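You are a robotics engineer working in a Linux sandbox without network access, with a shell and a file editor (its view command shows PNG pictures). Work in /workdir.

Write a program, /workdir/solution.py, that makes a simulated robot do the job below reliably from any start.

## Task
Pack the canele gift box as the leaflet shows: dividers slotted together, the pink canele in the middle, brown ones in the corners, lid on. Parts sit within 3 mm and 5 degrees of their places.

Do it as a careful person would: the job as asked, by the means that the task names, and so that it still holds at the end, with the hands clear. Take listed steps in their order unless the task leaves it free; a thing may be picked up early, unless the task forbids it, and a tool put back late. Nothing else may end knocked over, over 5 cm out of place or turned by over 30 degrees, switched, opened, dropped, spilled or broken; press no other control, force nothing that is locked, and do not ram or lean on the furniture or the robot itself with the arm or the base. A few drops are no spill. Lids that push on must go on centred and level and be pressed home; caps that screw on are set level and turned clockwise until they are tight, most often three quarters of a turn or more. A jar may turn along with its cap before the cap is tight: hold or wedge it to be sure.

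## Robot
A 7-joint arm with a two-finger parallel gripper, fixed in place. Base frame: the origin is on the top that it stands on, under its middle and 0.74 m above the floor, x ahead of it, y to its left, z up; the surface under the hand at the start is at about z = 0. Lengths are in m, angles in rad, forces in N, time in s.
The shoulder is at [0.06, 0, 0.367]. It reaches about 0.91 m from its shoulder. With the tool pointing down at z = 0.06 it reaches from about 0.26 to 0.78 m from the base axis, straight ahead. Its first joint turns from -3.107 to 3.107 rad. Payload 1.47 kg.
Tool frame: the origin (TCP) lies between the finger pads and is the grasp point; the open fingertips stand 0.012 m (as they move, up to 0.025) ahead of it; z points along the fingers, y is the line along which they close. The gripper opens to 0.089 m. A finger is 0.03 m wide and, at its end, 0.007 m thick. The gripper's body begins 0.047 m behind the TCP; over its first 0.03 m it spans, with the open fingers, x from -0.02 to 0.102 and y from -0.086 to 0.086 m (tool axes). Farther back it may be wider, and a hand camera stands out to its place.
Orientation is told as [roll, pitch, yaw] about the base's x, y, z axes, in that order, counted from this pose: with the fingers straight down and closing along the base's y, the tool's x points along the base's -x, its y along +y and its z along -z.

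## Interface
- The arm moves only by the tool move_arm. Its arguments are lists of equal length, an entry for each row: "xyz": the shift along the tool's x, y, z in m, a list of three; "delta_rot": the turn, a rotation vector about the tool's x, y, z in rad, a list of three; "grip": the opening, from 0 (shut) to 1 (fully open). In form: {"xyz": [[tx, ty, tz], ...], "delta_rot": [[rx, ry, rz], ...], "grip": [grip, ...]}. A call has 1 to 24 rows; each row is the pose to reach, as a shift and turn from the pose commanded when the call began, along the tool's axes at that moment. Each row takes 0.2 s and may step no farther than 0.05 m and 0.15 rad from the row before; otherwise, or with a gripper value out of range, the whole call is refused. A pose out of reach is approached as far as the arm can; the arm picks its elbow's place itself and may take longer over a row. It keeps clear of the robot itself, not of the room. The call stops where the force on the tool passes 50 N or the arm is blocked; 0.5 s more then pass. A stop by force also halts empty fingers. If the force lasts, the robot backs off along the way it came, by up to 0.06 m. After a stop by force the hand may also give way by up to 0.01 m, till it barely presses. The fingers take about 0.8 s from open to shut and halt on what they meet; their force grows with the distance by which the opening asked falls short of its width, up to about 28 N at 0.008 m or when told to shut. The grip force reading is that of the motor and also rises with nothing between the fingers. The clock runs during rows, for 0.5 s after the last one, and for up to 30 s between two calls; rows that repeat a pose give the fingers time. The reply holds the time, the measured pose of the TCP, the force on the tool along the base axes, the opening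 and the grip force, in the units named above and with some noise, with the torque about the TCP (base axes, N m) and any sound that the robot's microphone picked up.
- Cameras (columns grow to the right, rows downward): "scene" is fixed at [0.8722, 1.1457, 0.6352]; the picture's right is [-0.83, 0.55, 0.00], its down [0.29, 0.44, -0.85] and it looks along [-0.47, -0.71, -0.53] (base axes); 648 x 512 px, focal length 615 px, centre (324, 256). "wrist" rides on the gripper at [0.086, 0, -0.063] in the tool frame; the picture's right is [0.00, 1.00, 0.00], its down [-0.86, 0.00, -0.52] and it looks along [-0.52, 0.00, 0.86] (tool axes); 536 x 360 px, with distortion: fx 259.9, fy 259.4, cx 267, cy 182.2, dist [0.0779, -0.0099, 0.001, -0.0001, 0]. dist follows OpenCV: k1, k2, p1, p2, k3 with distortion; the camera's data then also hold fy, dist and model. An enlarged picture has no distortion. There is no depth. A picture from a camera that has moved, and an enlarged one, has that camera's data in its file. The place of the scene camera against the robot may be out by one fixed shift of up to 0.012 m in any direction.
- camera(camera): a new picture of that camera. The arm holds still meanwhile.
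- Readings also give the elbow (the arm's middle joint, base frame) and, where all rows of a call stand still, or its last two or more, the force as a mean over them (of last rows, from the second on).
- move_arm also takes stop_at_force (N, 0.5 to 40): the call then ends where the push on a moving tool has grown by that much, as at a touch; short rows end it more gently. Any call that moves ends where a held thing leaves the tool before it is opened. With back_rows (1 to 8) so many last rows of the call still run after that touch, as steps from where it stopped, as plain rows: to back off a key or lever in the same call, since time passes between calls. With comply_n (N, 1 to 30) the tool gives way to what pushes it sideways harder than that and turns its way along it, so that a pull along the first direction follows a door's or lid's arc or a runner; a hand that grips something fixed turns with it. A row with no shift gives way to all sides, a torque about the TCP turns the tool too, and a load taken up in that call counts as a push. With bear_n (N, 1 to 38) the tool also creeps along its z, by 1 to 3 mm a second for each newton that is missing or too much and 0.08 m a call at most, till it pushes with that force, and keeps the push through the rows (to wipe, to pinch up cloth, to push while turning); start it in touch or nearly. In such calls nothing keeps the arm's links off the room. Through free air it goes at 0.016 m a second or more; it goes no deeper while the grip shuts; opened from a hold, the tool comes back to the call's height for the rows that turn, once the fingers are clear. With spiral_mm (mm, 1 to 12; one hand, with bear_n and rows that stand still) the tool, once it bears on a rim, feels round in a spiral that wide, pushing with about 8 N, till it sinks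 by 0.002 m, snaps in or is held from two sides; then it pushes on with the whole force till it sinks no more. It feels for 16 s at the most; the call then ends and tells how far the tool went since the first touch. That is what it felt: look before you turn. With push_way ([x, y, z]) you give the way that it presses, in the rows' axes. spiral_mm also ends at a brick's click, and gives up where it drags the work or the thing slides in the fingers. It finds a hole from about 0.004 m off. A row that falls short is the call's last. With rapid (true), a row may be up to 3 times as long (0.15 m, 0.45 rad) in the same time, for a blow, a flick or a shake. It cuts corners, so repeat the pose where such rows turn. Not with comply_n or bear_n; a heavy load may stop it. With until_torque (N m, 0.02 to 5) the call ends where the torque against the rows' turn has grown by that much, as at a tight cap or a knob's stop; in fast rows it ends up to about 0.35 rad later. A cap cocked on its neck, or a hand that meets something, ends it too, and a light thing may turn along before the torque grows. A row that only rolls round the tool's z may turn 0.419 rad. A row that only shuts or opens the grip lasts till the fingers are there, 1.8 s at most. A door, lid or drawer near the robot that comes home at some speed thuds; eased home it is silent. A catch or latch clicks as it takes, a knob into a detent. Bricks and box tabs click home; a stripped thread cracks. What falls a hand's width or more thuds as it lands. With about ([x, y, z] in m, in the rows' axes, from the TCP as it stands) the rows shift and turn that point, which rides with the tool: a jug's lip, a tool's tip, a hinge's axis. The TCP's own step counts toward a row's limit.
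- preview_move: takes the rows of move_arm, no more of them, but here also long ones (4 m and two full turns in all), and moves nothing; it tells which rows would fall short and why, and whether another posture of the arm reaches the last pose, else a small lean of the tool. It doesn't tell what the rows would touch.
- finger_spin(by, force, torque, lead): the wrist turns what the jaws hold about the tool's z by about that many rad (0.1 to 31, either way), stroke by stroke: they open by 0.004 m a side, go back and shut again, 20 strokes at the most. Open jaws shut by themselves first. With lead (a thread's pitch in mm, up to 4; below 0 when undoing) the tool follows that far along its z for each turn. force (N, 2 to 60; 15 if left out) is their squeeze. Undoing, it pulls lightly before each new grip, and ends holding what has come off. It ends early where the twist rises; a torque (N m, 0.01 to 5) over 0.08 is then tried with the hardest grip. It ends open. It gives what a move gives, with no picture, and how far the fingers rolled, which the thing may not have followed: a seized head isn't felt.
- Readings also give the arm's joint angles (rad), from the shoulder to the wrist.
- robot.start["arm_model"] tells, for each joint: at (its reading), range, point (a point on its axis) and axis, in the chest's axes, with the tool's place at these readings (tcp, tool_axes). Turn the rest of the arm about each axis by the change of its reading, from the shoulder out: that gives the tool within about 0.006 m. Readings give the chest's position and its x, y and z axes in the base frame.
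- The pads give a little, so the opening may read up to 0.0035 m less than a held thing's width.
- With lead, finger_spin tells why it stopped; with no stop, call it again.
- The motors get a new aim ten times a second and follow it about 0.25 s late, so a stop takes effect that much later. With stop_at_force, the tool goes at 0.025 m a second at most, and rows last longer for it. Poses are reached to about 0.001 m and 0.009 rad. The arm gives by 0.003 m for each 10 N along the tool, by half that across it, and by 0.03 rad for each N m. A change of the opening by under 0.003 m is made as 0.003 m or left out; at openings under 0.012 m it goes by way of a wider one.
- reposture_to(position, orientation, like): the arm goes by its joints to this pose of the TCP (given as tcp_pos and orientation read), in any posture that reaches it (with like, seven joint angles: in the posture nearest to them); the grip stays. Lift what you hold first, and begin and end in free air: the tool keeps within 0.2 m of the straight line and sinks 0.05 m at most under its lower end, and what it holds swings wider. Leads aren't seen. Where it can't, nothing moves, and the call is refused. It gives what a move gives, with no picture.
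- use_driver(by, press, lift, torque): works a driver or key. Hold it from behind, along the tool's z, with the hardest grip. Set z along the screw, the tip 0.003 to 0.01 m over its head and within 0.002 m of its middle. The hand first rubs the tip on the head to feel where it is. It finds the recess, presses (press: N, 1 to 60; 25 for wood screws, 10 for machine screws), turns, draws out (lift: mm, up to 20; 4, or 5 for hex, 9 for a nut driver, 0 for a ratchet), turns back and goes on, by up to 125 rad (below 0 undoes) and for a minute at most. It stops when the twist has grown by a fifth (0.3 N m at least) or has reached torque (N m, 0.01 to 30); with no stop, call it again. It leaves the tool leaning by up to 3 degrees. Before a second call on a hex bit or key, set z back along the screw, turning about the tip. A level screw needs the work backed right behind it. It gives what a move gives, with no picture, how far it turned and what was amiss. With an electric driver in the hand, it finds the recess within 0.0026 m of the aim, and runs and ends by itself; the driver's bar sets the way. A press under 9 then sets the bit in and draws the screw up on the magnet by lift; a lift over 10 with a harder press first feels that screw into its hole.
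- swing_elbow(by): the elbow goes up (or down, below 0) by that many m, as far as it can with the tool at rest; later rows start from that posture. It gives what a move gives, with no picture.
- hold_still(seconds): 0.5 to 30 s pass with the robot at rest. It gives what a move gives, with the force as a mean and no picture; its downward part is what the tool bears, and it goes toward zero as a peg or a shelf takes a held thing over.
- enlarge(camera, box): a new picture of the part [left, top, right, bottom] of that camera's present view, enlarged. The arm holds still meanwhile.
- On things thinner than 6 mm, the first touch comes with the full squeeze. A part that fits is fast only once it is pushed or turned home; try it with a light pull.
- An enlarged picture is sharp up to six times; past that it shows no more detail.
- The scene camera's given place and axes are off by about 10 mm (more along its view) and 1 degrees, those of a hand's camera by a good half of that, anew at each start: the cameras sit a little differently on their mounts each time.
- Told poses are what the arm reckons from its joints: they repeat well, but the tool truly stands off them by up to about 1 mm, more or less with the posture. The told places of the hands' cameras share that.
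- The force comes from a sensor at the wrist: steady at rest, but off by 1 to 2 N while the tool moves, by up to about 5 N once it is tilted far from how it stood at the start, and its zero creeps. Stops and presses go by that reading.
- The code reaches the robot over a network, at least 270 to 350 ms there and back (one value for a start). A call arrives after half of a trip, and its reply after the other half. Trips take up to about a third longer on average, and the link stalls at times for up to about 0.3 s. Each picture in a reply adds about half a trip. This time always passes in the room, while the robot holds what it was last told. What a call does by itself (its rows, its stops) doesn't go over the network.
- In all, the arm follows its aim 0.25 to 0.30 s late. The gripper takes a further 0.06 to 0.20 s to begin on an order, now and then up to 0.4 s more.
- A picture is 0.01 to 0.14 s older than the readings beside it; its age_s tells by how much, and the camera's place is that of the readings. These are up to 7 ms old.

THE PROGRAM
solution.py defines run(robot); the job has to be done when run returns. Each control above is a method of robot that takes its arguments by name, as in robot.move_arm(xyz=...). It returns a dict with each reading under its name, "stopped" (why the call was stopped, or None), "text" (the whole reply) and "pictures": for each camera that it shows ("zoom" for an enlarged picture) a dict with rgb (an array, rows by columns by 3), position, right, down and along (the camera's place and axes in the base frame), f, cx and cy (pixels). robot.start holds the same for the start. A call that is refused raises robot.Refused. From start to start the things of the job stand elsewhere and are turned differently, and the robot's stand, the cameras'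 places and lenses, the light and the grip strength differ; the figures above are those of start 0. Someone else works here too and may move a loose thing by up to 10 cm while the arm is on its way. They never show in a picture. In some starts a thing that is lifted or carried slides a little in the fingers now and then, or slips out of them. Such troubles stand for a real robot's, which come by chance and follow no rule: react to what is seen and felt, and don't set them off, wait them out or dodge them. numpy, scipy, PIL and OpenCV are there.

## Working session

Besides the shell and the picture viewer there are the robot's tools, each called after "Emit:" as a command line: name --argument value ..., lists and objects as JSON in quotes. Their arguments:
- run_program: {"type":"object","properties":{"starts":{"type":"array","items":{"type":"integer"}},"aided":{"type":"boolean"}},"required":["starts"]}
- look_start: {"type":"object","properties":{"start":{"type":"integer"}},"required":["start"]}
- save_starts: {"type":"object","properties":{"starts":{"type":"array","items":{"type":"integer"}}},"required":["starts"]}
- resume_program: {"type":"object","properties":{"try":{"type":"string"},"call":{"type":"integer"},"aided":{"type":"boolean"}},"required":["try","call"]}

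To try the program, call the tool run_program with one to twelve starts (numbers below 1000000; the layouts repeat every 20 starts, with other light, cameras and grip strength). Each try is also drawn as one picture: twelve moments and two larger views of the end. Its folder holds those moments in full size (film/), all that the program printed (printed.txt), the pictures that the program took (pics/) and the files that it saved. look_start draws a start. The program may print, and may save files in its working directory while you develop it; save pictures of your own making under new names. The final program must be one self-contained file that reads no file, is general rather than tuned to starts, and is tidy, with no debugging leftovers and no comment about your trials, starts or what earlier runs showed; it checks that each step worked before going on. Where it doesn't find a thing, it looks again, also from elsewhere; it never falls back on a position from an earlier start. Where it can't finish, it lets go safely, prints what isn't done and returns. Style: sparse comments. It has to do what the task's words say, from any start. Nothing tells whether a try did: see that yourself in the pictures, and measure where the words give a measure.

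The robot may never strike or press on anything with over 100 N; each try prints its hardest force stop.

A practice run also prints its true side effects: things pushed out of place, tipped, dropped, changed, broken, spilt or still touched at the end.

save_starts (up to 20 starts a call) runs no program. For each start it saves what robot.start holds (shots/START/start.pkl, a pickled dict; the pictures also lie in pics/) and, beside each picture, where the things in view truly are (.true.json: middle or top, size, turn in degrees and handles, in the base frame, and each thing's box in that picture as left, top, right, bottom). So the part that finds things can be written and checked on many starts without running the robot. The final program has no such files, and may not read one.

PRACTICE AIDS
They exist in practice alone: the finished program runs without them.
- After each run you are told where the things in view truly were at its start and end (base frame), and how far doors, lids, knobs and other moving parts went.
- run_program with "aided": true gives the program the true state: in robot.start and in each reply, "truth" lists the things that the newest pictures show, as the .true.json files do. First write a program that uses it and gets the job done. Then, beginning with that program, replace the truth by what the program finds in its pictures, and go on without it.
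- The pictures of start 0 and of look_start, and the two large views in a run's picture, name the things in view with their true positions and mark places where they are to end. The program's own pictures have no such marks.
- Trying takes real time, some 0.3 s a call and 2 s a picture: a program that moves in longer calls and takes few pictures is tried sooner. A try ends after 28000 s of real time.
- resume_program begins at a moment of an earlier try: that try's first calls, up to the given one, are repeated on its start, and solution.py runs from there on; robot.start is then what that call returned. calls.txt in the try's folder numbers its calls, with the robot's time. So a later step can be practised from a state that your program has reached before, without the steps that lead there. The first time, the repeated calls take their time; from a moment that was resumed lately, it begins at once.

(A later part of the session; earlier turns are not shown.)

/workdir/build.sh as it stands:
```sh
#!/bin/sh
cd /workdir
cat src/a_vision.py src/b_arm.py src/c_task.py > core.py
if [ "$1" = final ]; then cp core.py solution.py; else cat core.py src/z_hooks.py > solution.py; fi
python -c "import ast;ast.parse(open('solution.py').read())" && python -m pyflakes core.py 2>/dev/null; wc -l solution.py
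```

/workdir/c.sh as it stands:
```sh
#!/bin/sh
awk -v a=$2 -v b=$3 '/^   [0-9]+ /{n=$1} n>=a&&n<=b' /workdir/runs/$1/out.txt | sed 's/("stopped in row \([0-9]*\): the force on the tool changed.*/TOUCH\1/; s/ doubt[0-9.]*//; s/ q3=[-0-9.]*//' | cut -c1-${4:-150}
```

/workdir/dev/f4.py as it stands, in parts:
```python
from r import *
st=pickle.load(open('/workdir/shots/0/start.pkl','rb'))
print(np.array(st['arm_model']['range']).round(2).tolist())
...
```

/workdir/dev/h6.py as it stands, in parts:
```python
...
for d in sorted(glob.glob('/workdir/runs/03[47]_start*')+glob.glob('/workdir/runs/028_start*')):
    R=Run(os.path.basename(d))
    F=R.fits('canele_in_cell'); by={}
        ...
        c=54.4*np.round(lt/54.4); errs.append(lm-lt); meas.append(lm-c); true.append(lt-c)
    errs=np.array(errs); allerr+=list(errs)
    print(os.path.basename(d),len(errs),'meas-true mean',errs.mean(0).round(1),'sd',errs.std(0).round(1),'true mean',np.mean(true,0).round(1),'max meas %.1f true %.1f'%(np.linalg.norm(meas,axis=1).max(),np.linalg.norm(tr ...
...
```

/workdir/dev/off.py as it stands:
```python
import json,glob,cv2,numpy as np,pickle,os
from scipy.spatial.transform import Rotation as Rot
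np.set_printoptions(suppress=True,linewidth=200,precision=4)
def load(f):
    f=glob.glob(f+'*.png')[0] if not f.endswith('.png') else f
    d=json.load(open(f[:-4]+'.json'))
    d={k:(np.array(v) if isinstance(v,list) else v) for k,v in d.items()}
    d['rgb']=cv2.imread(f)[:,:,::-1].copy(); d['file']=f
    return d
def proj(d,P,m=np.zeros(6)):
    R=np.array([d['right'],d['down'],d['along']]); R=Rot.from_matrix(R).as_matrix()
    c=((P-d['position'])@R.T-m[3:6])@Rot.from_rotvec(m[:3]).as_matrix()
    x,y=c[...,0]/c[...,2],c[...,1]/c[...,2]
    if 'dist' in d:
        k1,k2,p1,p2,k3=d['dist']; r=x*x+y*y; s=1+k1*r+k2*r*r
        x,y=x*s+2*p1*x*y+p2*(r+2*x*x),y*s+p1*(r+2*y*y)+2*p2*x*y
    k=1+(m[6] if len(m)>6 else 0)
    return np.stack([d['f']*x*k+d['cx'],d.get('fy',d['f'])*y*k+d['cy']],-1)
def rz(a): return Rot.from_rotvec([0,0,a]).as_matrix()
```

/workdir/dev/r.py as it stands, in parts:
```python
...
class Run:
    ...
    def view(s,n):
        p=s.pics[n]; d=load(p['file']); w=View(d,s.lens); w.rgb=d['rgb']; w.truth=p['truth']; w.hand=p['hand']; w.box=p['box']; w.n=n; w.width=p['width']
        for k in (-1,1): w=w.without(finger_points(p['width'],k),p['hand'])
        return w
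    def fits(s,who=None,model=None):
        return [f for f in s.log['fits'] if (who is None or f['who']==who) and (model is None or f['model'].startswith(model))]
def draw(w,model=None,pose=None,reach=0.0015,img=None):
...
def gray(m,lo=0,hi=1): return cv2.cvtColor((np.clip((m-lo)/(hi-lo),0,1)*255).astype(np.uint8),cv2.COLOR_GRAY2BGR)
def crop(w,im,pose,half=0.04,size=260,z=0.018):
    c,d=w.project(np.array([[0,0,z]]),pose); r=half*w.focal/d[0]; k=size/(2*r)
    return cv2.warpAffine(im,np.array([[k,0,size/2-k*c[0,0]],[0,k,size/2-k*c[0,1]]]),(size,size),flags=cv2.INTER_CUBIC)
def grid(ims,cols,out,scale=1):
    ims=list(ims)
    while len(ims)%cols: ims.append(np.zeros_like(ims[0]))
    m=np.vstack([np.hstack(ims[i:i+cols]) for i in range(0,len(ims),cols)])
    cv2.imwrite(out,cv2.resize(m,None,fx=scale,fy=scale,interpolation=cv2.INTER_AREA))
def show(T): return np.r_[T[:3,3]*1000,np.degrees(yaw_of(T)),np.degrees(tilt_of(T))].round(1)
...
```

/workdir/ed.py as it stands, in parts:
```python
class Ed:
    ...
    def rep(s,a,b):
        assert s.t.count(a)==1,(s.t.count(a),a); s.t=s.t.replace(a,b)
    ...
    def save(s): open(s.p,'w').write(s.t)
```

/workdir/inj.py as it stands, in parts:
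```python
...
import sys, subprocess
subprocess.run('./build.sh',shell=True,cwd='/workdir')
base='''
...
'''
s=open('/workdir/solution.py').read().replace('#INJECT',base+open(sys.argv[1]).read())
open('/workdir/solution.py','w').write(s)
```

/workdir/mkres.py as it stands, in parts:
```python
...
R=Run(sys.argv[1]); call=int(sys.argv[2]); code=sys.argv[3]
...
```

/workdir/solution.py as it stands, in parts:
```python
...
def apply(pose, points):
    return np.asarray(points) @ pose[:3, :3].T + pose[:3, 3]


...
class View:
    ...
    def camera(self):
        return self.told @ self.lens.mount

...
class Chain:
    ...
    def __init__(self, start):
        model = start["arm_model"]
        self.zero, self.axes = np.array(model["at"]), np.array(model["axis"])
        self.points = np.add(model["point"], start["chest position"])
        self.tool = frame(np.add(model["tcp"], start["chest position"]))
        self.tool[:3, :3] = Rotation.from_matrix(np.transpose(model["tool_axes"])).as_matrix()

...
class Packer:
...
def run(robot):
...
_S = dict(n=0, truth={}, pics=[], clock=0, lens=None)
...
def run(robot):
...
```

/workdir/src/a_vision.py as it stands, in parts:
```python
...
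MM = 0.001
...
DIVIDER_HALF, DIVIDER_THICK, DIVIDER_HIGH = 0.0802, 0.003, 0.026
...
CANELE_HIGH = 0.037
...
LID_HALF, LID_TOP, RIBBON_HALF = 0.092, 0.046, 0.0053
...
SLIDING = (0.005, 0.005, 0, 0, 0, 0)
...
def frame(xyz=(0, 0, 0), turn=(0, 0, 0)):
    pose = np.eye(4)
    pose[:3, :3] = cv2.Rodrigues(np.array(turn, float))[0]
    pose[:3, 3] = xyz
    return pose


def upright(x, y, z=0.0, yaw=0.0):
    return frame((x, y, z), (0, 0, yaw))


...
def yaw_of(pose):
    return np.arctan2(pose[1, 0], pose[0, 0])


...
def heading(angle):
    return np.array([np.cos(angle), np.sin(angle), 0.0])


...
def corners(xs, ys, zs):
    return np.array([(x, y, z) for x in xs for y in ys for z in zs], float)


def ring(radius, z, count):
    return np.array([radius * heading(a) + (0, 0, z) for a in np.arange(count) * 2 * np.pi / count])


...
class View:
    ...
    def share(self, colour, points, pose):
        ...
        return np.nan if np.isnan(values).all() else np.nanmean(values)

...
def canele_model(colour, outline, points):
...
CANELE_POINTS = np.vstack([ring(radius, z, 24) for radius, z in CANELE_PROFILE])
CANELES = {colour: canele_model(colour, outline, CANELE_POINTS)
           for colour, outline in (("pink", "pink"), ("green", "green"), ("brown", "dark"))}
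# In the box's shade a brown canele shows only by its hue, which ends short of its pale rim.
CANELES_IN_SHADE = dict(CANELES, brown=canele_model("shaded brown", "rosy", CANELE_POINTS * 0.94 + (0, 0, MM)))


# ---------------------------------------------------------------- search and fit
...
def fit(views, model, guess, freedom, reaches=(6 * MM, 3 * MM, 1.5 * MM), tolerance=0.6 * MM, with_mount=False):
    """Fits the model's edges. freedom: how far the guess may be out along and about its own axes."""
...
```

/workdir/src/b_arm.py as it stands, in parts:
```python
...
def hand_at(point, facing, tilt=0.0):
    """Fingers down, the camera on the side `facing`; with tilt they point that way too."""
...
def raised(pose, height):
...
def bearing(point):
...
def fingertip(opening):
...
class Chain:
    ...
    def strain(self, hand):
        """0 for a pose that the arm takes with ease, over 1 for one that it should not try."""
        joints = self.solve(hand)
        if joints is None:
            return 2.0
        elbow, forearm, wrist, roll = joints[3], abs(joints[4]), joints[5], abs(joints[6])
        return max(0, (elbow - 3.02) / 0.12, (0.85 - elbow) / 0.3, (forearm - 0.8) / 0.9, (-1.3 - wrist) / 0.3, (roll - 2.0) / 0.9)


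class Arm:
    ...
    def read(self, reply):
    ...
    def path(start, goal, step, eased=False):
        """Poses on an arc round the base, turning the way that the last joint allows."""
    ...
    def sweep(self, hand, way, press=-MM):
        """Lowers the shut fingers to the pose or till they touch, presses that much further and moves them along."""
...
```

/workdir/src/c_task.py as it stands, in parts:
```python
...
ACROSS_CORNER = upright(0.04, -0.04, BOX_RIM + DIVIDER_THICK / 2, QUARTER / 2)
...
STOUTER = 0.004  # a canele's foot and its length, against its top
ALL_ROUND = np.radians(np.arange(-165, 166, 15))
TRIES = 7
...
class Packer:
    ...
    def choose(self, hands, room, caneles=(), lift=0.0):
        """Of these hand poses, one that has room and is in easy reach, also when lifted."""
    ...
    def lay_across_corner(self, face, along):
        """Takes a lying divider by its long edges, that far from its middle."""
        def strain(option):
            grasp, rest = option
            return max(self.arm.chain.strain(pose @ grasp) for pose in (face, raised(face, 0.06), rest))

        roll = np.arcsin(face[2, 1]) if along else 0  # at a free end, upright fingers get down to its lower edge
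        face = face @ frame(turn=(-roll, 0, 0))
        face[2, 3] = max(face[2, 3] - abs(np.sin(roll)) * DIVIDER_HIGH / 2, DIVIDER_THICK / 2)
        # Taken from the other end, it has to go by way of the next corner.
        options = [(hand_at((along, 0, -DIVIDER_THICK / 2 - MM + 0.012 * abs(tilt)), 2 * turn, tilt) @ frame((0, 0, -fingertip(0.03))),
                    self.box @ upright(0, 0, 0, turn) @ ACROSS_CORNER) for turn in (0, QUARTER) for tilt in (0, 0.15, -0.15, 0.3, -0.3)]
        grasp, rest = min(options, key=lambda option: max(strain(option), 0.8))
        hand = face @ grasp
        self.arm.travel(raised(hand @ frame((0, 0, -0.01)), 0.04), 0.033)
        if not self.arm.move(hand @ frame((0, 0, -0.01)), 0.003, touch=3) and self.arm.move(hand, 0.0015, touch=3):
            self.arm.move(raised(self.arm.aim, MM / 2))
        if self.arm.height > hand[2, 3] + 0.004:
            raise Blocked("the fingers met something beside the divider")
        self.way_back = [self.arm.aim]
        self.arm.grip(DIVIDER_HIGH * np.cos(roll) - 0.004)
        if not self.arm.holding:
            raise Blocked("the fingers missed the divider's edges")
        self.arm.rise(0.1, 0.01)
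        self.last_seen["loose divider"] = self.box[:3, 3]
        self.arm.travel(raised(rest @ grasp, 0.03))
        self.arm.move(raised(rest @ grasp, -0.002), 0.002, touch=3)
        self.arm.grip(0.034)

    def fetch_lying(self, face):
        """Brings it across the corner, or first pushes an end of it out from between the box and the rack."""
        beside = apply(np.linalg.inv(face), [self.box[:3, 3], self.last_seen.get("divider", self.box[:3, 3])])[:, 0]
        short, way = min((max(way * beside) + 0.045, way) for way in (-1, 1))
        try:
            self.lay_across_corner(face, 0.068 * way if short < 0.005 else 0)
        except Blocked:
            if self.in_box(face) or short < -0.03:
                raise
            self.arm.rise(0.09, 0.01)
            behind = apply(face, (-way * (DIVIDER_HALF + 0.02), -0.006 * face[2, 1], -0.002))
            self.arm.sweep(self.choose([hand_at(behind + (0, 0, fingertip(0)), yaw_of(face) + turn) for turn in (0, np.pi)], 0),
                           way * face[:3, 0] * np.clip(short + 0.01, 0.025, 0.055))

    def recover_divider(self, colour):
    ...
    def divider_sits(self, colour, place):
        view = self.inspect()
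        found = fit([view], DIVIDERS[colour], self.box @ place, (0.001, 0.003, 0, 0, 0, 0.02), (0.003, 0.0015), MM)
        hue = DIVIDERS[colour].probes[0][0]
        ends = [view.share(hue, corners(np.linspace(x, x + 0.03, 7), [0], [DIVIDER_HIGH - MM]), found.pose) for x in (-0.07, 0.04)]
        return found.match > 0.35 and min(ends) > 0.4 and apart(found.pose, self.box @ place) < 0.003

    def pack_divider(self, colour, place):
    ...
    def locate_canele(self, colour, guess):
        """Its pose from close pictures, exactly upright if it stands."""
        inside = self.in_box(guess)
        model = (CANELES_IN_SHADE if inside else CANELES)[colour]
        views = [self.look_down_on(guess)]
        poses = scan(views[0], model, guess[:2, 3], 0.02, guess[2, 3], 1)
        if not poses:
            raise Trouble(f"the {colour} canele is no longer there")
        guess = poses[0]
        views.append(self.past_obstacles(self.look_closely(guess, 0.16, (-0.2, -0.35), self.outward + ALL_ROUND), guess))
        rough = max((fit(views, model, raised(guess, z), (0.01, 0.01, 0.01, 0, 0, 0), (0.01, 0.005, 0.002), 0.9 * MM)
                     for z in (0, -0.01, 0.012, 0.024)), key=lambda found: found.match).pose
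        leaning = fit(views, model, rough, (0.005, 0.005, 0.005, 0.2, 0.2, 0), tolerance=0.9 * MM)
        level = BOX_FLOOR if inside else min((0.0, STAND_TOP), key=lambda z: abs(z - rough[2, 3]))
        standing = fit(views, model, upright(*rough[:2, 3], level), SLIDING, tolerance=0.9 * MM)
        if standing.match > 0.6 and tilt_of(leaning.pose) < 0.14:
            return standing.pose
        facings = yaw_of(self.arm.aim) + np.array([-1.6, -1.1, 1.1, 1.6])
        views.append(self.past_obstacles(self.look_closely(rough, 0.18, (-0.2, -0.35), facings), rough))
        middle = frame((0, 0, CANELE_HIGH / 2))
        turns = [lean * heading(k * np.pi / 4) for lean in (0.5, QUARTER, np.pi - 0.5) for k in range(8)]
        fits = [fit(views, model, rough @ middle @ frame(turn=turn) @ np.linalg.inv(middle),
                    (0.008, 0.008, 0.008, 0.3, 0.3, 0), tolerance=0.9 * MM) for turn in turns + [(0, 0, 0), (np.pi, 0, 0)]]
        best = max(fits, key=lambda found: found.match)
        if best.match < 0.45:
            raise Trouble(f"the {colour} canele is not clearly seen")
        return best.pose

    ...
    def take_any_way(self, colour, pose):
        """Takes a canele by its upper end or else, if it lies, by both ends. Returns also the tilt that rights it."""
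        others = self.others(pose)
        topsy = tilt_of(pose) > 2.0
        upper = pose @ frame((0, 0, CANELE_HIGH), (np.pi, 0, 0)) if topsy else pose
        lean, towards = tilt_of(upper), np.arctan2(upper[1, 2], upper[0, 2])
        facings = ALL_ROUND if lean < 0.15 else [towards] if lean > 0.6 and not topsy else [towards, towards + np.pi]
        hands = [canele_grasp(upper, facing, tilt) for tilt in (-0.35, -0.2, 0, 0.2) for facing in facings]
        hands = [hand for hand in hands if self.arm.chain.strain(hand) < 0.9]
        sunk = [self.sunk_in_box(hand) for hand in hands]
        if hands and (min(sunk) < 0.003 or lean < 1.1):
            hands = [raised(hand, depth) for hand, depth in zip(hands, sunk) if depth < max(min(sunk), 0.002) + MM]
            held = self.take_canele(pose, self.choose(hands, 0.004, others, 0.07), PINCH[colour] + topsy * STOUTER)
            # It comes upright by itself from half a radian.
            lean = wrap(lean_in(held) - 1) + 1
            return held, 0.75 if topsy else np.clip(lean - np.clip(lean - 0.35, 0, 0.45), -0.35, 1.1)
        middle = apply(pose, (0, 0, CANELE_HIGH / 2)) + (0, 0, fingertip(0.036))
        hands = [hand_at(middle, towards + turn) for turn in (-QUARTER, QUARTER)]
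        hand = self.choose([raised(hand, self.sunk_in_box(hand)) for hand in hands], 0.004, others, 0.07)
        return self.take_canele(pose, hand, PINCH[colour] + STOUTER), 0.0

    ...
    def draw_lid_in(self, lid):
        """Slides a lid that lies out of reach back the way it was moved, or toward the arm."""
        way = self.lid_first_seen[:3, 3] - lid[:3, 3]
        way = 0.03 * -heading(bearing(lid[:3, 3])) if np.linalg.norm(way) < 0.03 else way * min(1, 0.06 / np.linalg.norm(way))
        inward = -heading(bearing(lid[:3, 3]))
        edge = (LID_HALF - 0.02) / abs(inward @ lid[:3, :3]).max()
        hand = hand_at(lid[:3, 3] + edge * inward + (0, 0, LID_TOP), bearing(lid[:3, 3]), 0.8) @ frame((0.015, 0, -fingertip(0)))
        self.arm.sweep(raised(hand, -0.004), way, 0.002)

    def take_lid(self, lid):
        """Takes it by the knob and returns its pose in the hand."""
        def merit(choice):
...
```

```bash
cd /workdir && python - <<'E'
import re
s=open('dev/h6.py').read()
s=s.replace("R=Run(os.path.basename(d))","log=pickle.load(open(d+'/log.pkl','rb')); R=Run.__new__(Run); R.log=log; R.pics={p['n']:p for p in log['pics']}")
s=s.replace("    errs=np.array(errs);","    if not errs: continue\n    errs=np.array(errs);")
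open('dev/h6.py','w').write(s)
E
python dev/h6.py; python mkres.py 037_start123 256 'P.packed = dict(list(enumerate(CANELE_PLACES))[:6]); P.in_doubt = True
pose = P.stray_canele("brown"); print(_p(pose))
for k in range(2):
    try: print(_p(P.locate_canele("brown", pose)))
    except Trouble as e: print(e)'; grep -n "STEP pack_canele" runs/037_start123/out.txt | head -12; ./c.sh 037_start123 254 258 120
```

```text
028_start22 18 meas-true mean [ 0.  -0.3] sd [0.6 0.3] true mean [0.1 0.1] max meas 1.2 true 0.8
028_start23 22 meas-true mean [ 0.5 -0. ] sd [0.7 0.5] true mean [-0.1 -0.7] max meas 2.6 true 2.2
028_start28 18 meas-true mean [0.  0.2] sd [0.4 0.6] true mean [ 0.4 -0.2] max meas 1.4 true 1.2
028_start38 19 meas-true mean [ 0.2 -0.3] sd [0.5 0.6] true mean [0.7 0.3] max meas 8.9 true 8.0
028_start39 19 meas-true mean [ 0.8 -0.4] sd [0.5 0.5] true mean [0.2 0.4] max meas 11.9 true 10.6
028_start41 18 meas-true mean [ 0.6 -0.7] sd [0.3 0.3] true mean [-0.1 -0.2] max meas 1.8 true 1.0
034_start21 9 meas-true mean [ 0.6 -0.1] sd [0.3 0.3] true mean [-0.1 -0.3] max meas 1.7 true 1.3
034_start25 18 meas-true mean [ 0.4 -0.5] sd [0.6 0.5] true mean [0.2 0.3] max meas 1.4 true 1.4
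034_start27 45 meas-true mean [ 0.1 -0.7] sd [0.5 0.3] true mean [0.5 0.5] max meas 1.7 true 2.0
034_start29 30 meas-true mean [ 0.3 -0.2] sd [0.4 0.5] true mean [ 0.1 -0.3] max meas 1.7 true 1.8
034_start30 18 meas-true mean [ 0.3 -0.3] sd [0.3 0.4] true mean [ 0.2 -0.1] max meas 1.4 true 1.2
034_start31 18 meas-true mean [-0.1 -0.2] sd [0.6 0.3] true mean [ 0.4 -0.1] max meas 1.5 true 1.3
034_start34 28 meas-true mean [ 0.3 -0.1] sd [0.5 0.5] true mean [-0.  -0.1] max meas 2.1 true 1.2
034_start36 19 meas-true mean [0.1 0.1] sd [0.5 0.5] true mean [ 0.6 -0. ] max meas 3.6 true 3.9
037_start120 10 meas-true mean [ 0.8 -0.6] sd [0.4 0.4] true mean [-0.1  0.4] max meas 2.2 true 1.4
037_start121 18 meas-true mean [ 0.4 -0.6] sd [0.4 0.4] true mean [ 0. -0.] max meas 1.6 true 1.2
037_start122 18 meas-true mean [0.4 0. ] sd [0.3 0.3] true mean [ 0.3 -0.8] max meas 1.7 true 1.6
037_start123 18 meas-true mean [ 0.4 -0.1] sd [0.5 0.5] true mean [ 0.2 -0.2] max meas 1.2 true 1.6
037_start124 9 meas-true mean [-0.1 -0.6] sd [0.2 0.2] true mean [0.7 0.3] max meas 1.5 true 1.7
037_start125 9 meas-true mean [-0.4 -0.6] sd [0.4 0.4] true mean [0.7 0.5] max meas 1.7 true 1.9
037_start126 22 meas-true mean [0.4 0.2] sd [0.6 0.5] true mean [ 0.1 -0.9] max meas 3.0 true 2.3
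037_start127 18 meas-true mean [ 0.6 -0.2] sd [0.4 0.4] true mean [-0.1 -0.1] max meas 1.3 true 0.8
037_start128 9 meas-true mean [0.6 0.2] sd [0.4 0.3] true mean [ 0.1 -0.4] max meas 1.5 true 1.2
037_start129 9 meas-true mean [-0.1 -0.4] sd [0.6 0.4] true mean [0.3 0.1] max meas 1.6 true 1.6
[ 0.2914 -0.2596] [0.5402 0.5293] [0.7367 1.223  1.7417 2.0959]
1649 solution.py
102:STEP pack_canele
128:STEP pack_canele
155:STEP pack_canele
182:STEP pack_canele
209:STEP pack_canele
235:STEP pack_canele
261:STEP pack_canele
278:STEP pack_canele
304:STEP pack_canele
330:STEP pack_canele
413:STEP pack_canele
438:STEP pack_canele
   254 move t486 [409.7 393.1 111.9] F[-0.2, 0.2, 0.2] w29.7/29.7 g0.0 q=0.5,0.1,2.0,-0.1,0.6,0.8 e0.59  ('stopped in ro
TROUBLE pack_canele the move was stopped: stopped in row 15: the held thing left the tool; the commanded pose is now the
   255 move t488 [409.9 393.2 111.8] F[-0.1, 0.2, 0.0] w41.7/41.7 g0.2 q=0.5,0.1,2.0,-0.1,0.6,0.8 e0.59  
   256 move t489 [409.8 393.1 120.1] F[-0.2, 0.5, 0.1] w41.7/41.7 g0.1 q=0.5,0.1,2.0,-0.1,0.6,0.8 e0.60  
STEP pack_canele
   257 move t493 [366.7 364.7 108.1] F[-0.9, 0.2, 0.0] w41.7/43.0 g0.1 q=0.6,0.9,2.3,-0.3,0.4,-1.2 e0.58  
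   258 repo t496 [367.4 365.9 107.2] F[-0.6, 0.4, 0.2] w41.7/-1.0 g0.0 q=0.4,0.0,2.2,0.7,0.5,-2.0 e0.61  Traceback (most recent call last):
  File "/workdir/mkres.py", line 7, in <module>
    n=max(k for k in R.pics if k<=call); w=R.view(n)
ValueError: max() iterable argument is empty
```

```bash
cd /workdir && cat > mkres.py <<'E'
"""mkres.py RUN CALL CODE: builds a solution.py that goes on from that call with the packer's state restored."""
import sys, base64, pickle, subprocess
subprocess.run('./build.sh',shell=True,cwd='/workdir')
log=pickle.load(open('/workdir/runs/%s/log.pkl'%sys.argv[1],'rb')); call=int(sys.argv[2]); code=sys.argv[3]
p=[p for p in log['pics'] if p['n']<=call][-1]
st=pickle.load(open('/workdir/shots/0/start.pkl','rb'))
S=dict(arm_model=st['arm_model'],chest=list(st['chest position']),mount=log['lens'][0].tolist(),tint=list(map(float,log['lens'][1])),box=p['box'].tolist(),leaflet=log['leaflet'].tolist(),call=call)
src=open('/workdir/solution.py').read()
src=src.replace('#INJECT','''_R = _pickle.loads(__import__("base64").b64decode(%r))
def _run(robot):
    robot.start = dict(robot.start, arm_model=_R["arm_model"], pictures=robot._r.camera(camera="wrist")["pictures"])
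    robot.start["chest position"] = _R["chest"]; _S["n"] = _R["call"]
    P = Packer(robot); arm = P.arm
    P.lens.mount = np.array(_R["mount"]); P.lens.tint = np.array(_R["tint"])
    P.box = np.array(_R["box"]); P.leaflet = np.array(_R["leaflet"]); _S["lens"] = (P.lens.mount, P.lens.tint); _S["leaflet"] = P.leaflet
    P.last_seen = dict(canele=apply(P.box, (0, -0.25, 0.01)), divider=apply(P.box, (0, 0.2, 0.01)), lid=apply(P.box, (0, 0.38, 0)))
    if arm.holding: arm.opening = 0 if arm.squeeze > 15 else 0.0297
'''%base64.b64encode(pickle.dumps(S,2)).decode()+''.join('    '+l+'\n' for l in code.split('\n')))
open('/workdir/solution.py','w').write(src)
E
python mkres.py 037_start123 256 'P.packed = dict(list(enumerate(CANELE_PLACES))[:6]); P.in_doubt = True
pose = P.stray_canele("brown"); print(_p(pose))
for k in range(2):
    try: print(_p(P.locate_canele("brown", pose)))
    except Trouble as e: print(e)'
```

```text
1649 solution.py
```

Emit:
resume_program --try "037_start123" --call 256 --aided true

```text
start 123: the program ran to its end; ended at 518 s after 18 calls; force stops 0; side effects: none; picture: runs/038_start123/film.png
truly, at the start (base frame, m): paulownia box middle [0.392, 0.363, 0.016], turned 92.0 degrees; box divider middle [0.4, 0.524, 0.023], turned -180.0 degrees; box divider middle [0.4, 0.558, 0.023], turned -180.0 degrees; box divider middle [0.4, 0.592, 0.023], turned -180.0 degrees; box divider middle [0.4, 0.626, 0.023], turned -180.0 degrees; plain canele middle [0.325, 0.055, 0.029], turned 90.0 degrees; plain canele middle [0.325, 0.13, 0.029], turned 107.0 degrees; plain canele middle [0.325, 0.205, 0.029], turned 124.0 degrees; plain canele middle [0.4, 0.055, 0.029], turned 141.0 degrees; matcha canele middle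 [0.4, 0.13, 0.029], turned 158.0 degrees; matcha canele middle [0.4, 0.205, 0.029], turned 175.0 degrees; matcha canele middle [0.467, 0.019, 0.029], turned 25.0 degrees; matcha canele middle [0.475, 0.13, 0.029], turned -151.0 degrees; berry canele middle [0.475, 0.205, 0.029], turned -134.0 degrees; wooden box lid middle [0.351, 0.786, 0.036], turned -166.0 degrees; canele board middle [0.4, 0.13, 0.005], turned 90.0 degrees
truly, at the end (base frame, m): paulownia box middle [0.392, 0.363, 0.016], turned 92.0 degrees; box divider middle [0.418, 0.364, 0.019], turned -88.0 degrees; box divider middle [0.365, 0.362, 0.019], turned -88.0 degrees; box divider middle [0.392, 0.336, 0.019], turned -178.0 degrees; box divider middle [0.391, 0.39, 0.019], turned -178.0 degrees; plain canele middle [0.325, 0.055, 0.029], turned 90.0 degrees; plain canele middle [0.439, 0.301, 0.025], turned -11.0 degrees; plain canele middle [0.444, 0.419, 0.025], turned 124.0 degrees; plain canele middle [0.4, 0.055, 0.029], turned 141.0 degrees; matcha canele middle [0.447, 0.365, 0.025], turned 158.0 degrees; matcha canele middle [0.389, 0.417, 0.025], turned 170.0 degrees; matcha canele middle [0.394, 0.309, 0.025], turned 20.0 degrees; matcha canele middle [0.337, 0.361, 0.025], turned -151.0 degrees; berry canele middle [0.391, 0.364, 0.025], turned -134.0 degrees; wooden box lid middle [0.351, 0.786, 0.036], turned -166.0 degrees; canele board middle [0.4, 0.13, 0.005], turned 90.0 degrees
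[439.8 297.5 16.0 y0.0 t0.0]
[442.2 303.5 50.9 y-89.0 t156.4]
[441.6 303.3 49.6 y-178.9 t159.4]
off 13.1t180 0.8 0.8 1.4 0.7 0.8 1.5 calls 273
```

```bash
cd /workdir && ls runs/038_start123/pics | tail -16 | tr '\n' ' '; cat > dev/h7.py <<'E'
from r import *
R=Run('038_start123'); ims=[]
ns=[n for n,p in R.pics.items() if 'look_closely' in p['who']][:3]
print(ns)
m=CANELES_IN_SHADE['brown']
true=frame((0.439,0.301,0.043),(np.pi,0,0))
V=[R.view(n) for n in ns]
for w in V:
    ims+=[crop(w,draw(w,CANELES['brown'],true,0.0001),true),crop(w,gray(w.maps['rosy']),true),crop(w,gray(w.maps['shaded brown']),true),crop(w,gray(w.maps['dark']),true)]
grid(ims,4,'/workdir/m1.png')
E
python dev/h7.py
```

```text
302_wrist.json 302_wrist.png 304_zoom.json 304_zoom.png 306_zoom.json 306_zoom.png 308_zoom.json 308_zoom.png 311_zoom.json 311_zoom.png 314_zoom.json 314_zoom.png 317_zoom.json 317_zoom.png 320_zoom.json 320_zoom.png [260, 262, 265]
```

View /workdir/m1.png

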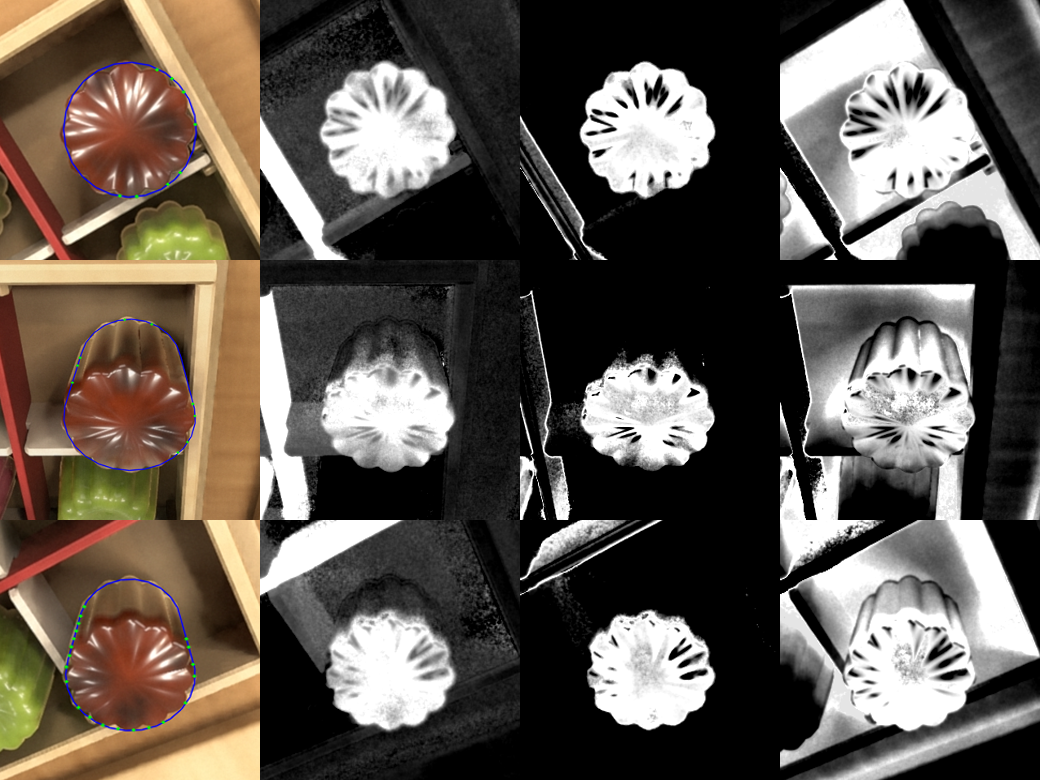

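```bash
cd /workdir && cat > dev/h8.py <<'E'
from r import *
R=Run('038_start123')
ns=[n for n,p in R.pics.items() if 'look_closely' in p['who']]
for grp in (ns[:3],ns[3:6]):
    V=[R.view(n) for n in grp]
    for pts in (ring(.0176,.002,24),np.vstack([ring(.0176,z,24) for z in (.001,.005)]),np.vstack([ring(.018,z,24) for z in (.001,.005)]),(CANELE_POINTS * 0.94 + (0, 0, MM))[:24]):
        m=canele_model('shaded brown','rosy',pts)
        f=fit(V,m,frame((0.4415,0.303,0.043),(np.pi,0,0)),SLIDING,tolerance=0.9*MM)
        print(grp,show(f.pose),round(f.match,2),f.count)
print([ (round(f['match'],2),show(f['pose']).tolist()) for f in sorted(R.fits('locate_canele'),key=lambda f:-f['match']) if len(f['n'])==3][:4])
E
python dev/h8.py
```

```text
[260, 262, 265] [439.2 301.2  43.    0.  180. ] 0.53 38
[260, 262, 265] [439.2 301.9  43.    0.  180. ] 0.67 51
[260, 262, 265] [439.4 302.   43.    0.  180. ] 0.79 60
[260, 262, 265] [439.4 301.5  43.    0.  180. ] 0.42 30
[268, 271, 273] [438.9 301.   43.    0.  180. ] 0.53 38
[268, 271, 273] [439.2 301.7  43.    0.  180. ] 0.67 51
[268, 271, 273] [439.1 301.7  43.    0.  180. ] 0.83 63
[268, 271, 273] [438.9 300.9  43.    0.  180. ] 0.47 34
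[(np.float64(0.55), [442.2, 303.5, 50.9, -89.0, 156.4]), (np.float64(0.53), [441.6, 303.3, 49.6, -178.9, 159.4]), (np.float64(0.53), [442.1, 303.8, 49.7, -88.3, 154.5]), (np.float64(0.49), [440.9, 302.4, 53.3, -178.9, 164.8])]
```

```bash
cd /workdir && python - <<'E'
from ed import Ed
e=Ed('src/a_vision.py')
e.rep('''CANELE_POINTS * 0.94 + (0, 0, MM)))
''','''CANELE_POINTS * 0.94 + (0, 0, MM)))
BROWN_FOOT = canele_model("shaded brown", "rosy", np.vstack([ring(0.018, z, 24) for z in (MM, 5 * MM)]))
''')
e.save()
e=Ed('src/b_arm.py')
e.rep('''        return max(0, (elbow - 3.02) / 0.12, (0.85 - elbow) / 0.3, (forearm - 0.8) / 0.9, (-1.3 - wrist) / 0.3, (roll - 2.0) / 0.9)
''','''        return max(0, (elbow - 3.02) / 0.12, (0.85 - elbow) / 0.3, (forearm - 0.8) / 0.9,
                   (-1.3 - wrist) / 0.3, (roll - 2.0) / 0.9)
''')
e.save()
e=Ed('src/c_task.py')
e.rep('''ALL_ROUND = np''','''UPSIDE_DOWN = frame((0, 0, CANELE_HIGH), (np.pi, 0, 0))
ALL_ROUND = np''')
e.rep("upper = pose @ frame((0, 0, CANELE_HIGH), (np.pi, 0, 0)) if topsy else pose","upper = pose @ UPSIDE_DOWN if topsy else pose")
e.rep('''        best = max(fits, key=lambda found: found.match)
        if best.match < 0.45:''','''        if inside and colour == "brown":
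            fits.append(fit(views, BROWN_FOOT, upright(*rough[:2, 3], level) @ UPSIDE_DOWN, SLIDING, tolerance=0.9 * MM))
        best = max(fits, key=lambda found: found.match)
        if best.match < 0.45:''')
e.rep('''        options = [(hand_at((along, 0, -DIVIDER_THICK / 2 - MM + 0.012 * abs(tilt)), 2 * turn, tilt) @ frame((0, 0, -fingertip(0.03))),
                    self.box @ upright(0, 0, 0, turn) @ ACROSS_CORNER) for turn in (0, QUARTER) for tilt in (0, 0.15, -0.15, 0.3, -0.3)]
''','''        under, tips = -DIVIDER_THICK / 2 - MM, frame((0, 0, -fingertip(0.03)))
        options = [(hand_at((along, 0, under + 0.012 * abs(tilt)), 2 * turn, tilt) @ tips,
                    self.box @ upright(0, 0, 0, turn) @ ACROSS_CORNER)
                   for turn in (0, QUARTER) for tilt in (0, 0.15, -0.15, 0.3, -0.3)]
''')
e.rep('''            self.arm.sweep(self.choose([hand_at(behind + (0, 0, fingertip(0)), yaw_of(face) + turn) for turn in (0, np.pi)], 0),
                           way * face[:3, 0] * np.clip(short + 0.01, 0.025, 0.055))
''','''            hand = self.choose([hand_at(behind + (0, 0, fingertip(0)), yaw_of(face) + turn) for turn in (0, np.pi)], 0)
            self.arm.sweep(hand, way * face[:3, 0] * np.clip(short + 0.01, 0.025, 0.055))
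''')
e.rep('''        ends = [view.share(hue, corners(np.linspace(x, x + 0.03, 7), [0], [DIVIDER_HIGH - MM]), found.pose) for x in (-0.07, 0.04)]
''','''        ends = [view.share(hue, corners(np.linspace(x, x + 0.03, 7), [0], [DIVIDER_HIGH - MM]), found.pose)
                for x in (-0.07, 0.04)]
''')
e.rep('''        way = self.lid_first_seen[:3, 3] - lid[:3, 3]
        way = 0.03 * -heading(bearing(lid[:3, 3])) if np.linalg.norm(way) < 0.03 else way * min(1, 0.06 / np.linalg.norm(way))
        inward = -heading(bearing(lid[:3, 3]))
        edge = (LID_HALF - 0.02) / abs(inward @ lid[:3, :3]).max()
        hand = hand_at(lid[:3, 3] + edge * inward + (0, 0, LID_TOP), bearing(lid[:3, 3]), 0.8) @ frame((0.015, 0, -fingertip(0)))
        self.arm.sweep(raised(hand, -0.004), way, 0.002)
''','''        inward = -heading(bearing(lid[:3, 3]))
        way = self.lid_first_seen[:3, 3] - lid[:3, 3]
        way = 0.03 * inward if np.linalg.norm(way) < 0.03 else way * min(1, 0.06 / np.linalg.norm(way))
        edge = (LID_HALF - 0.02) / abs(inward @ lid[:3, :3]).max()
        hand = hand_at(lid[:3, 3] + edge * inward + (0, 0, LID_TOP - 0.004), bearing(lid[:3, 3]), 0.8)
        self.arm.sweep(hand @ frame((0.015, 0, -fingertip(0))), way, 0.002)
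''')
e.save()
E
./build.sh
```

```text
1657 solution.py
```

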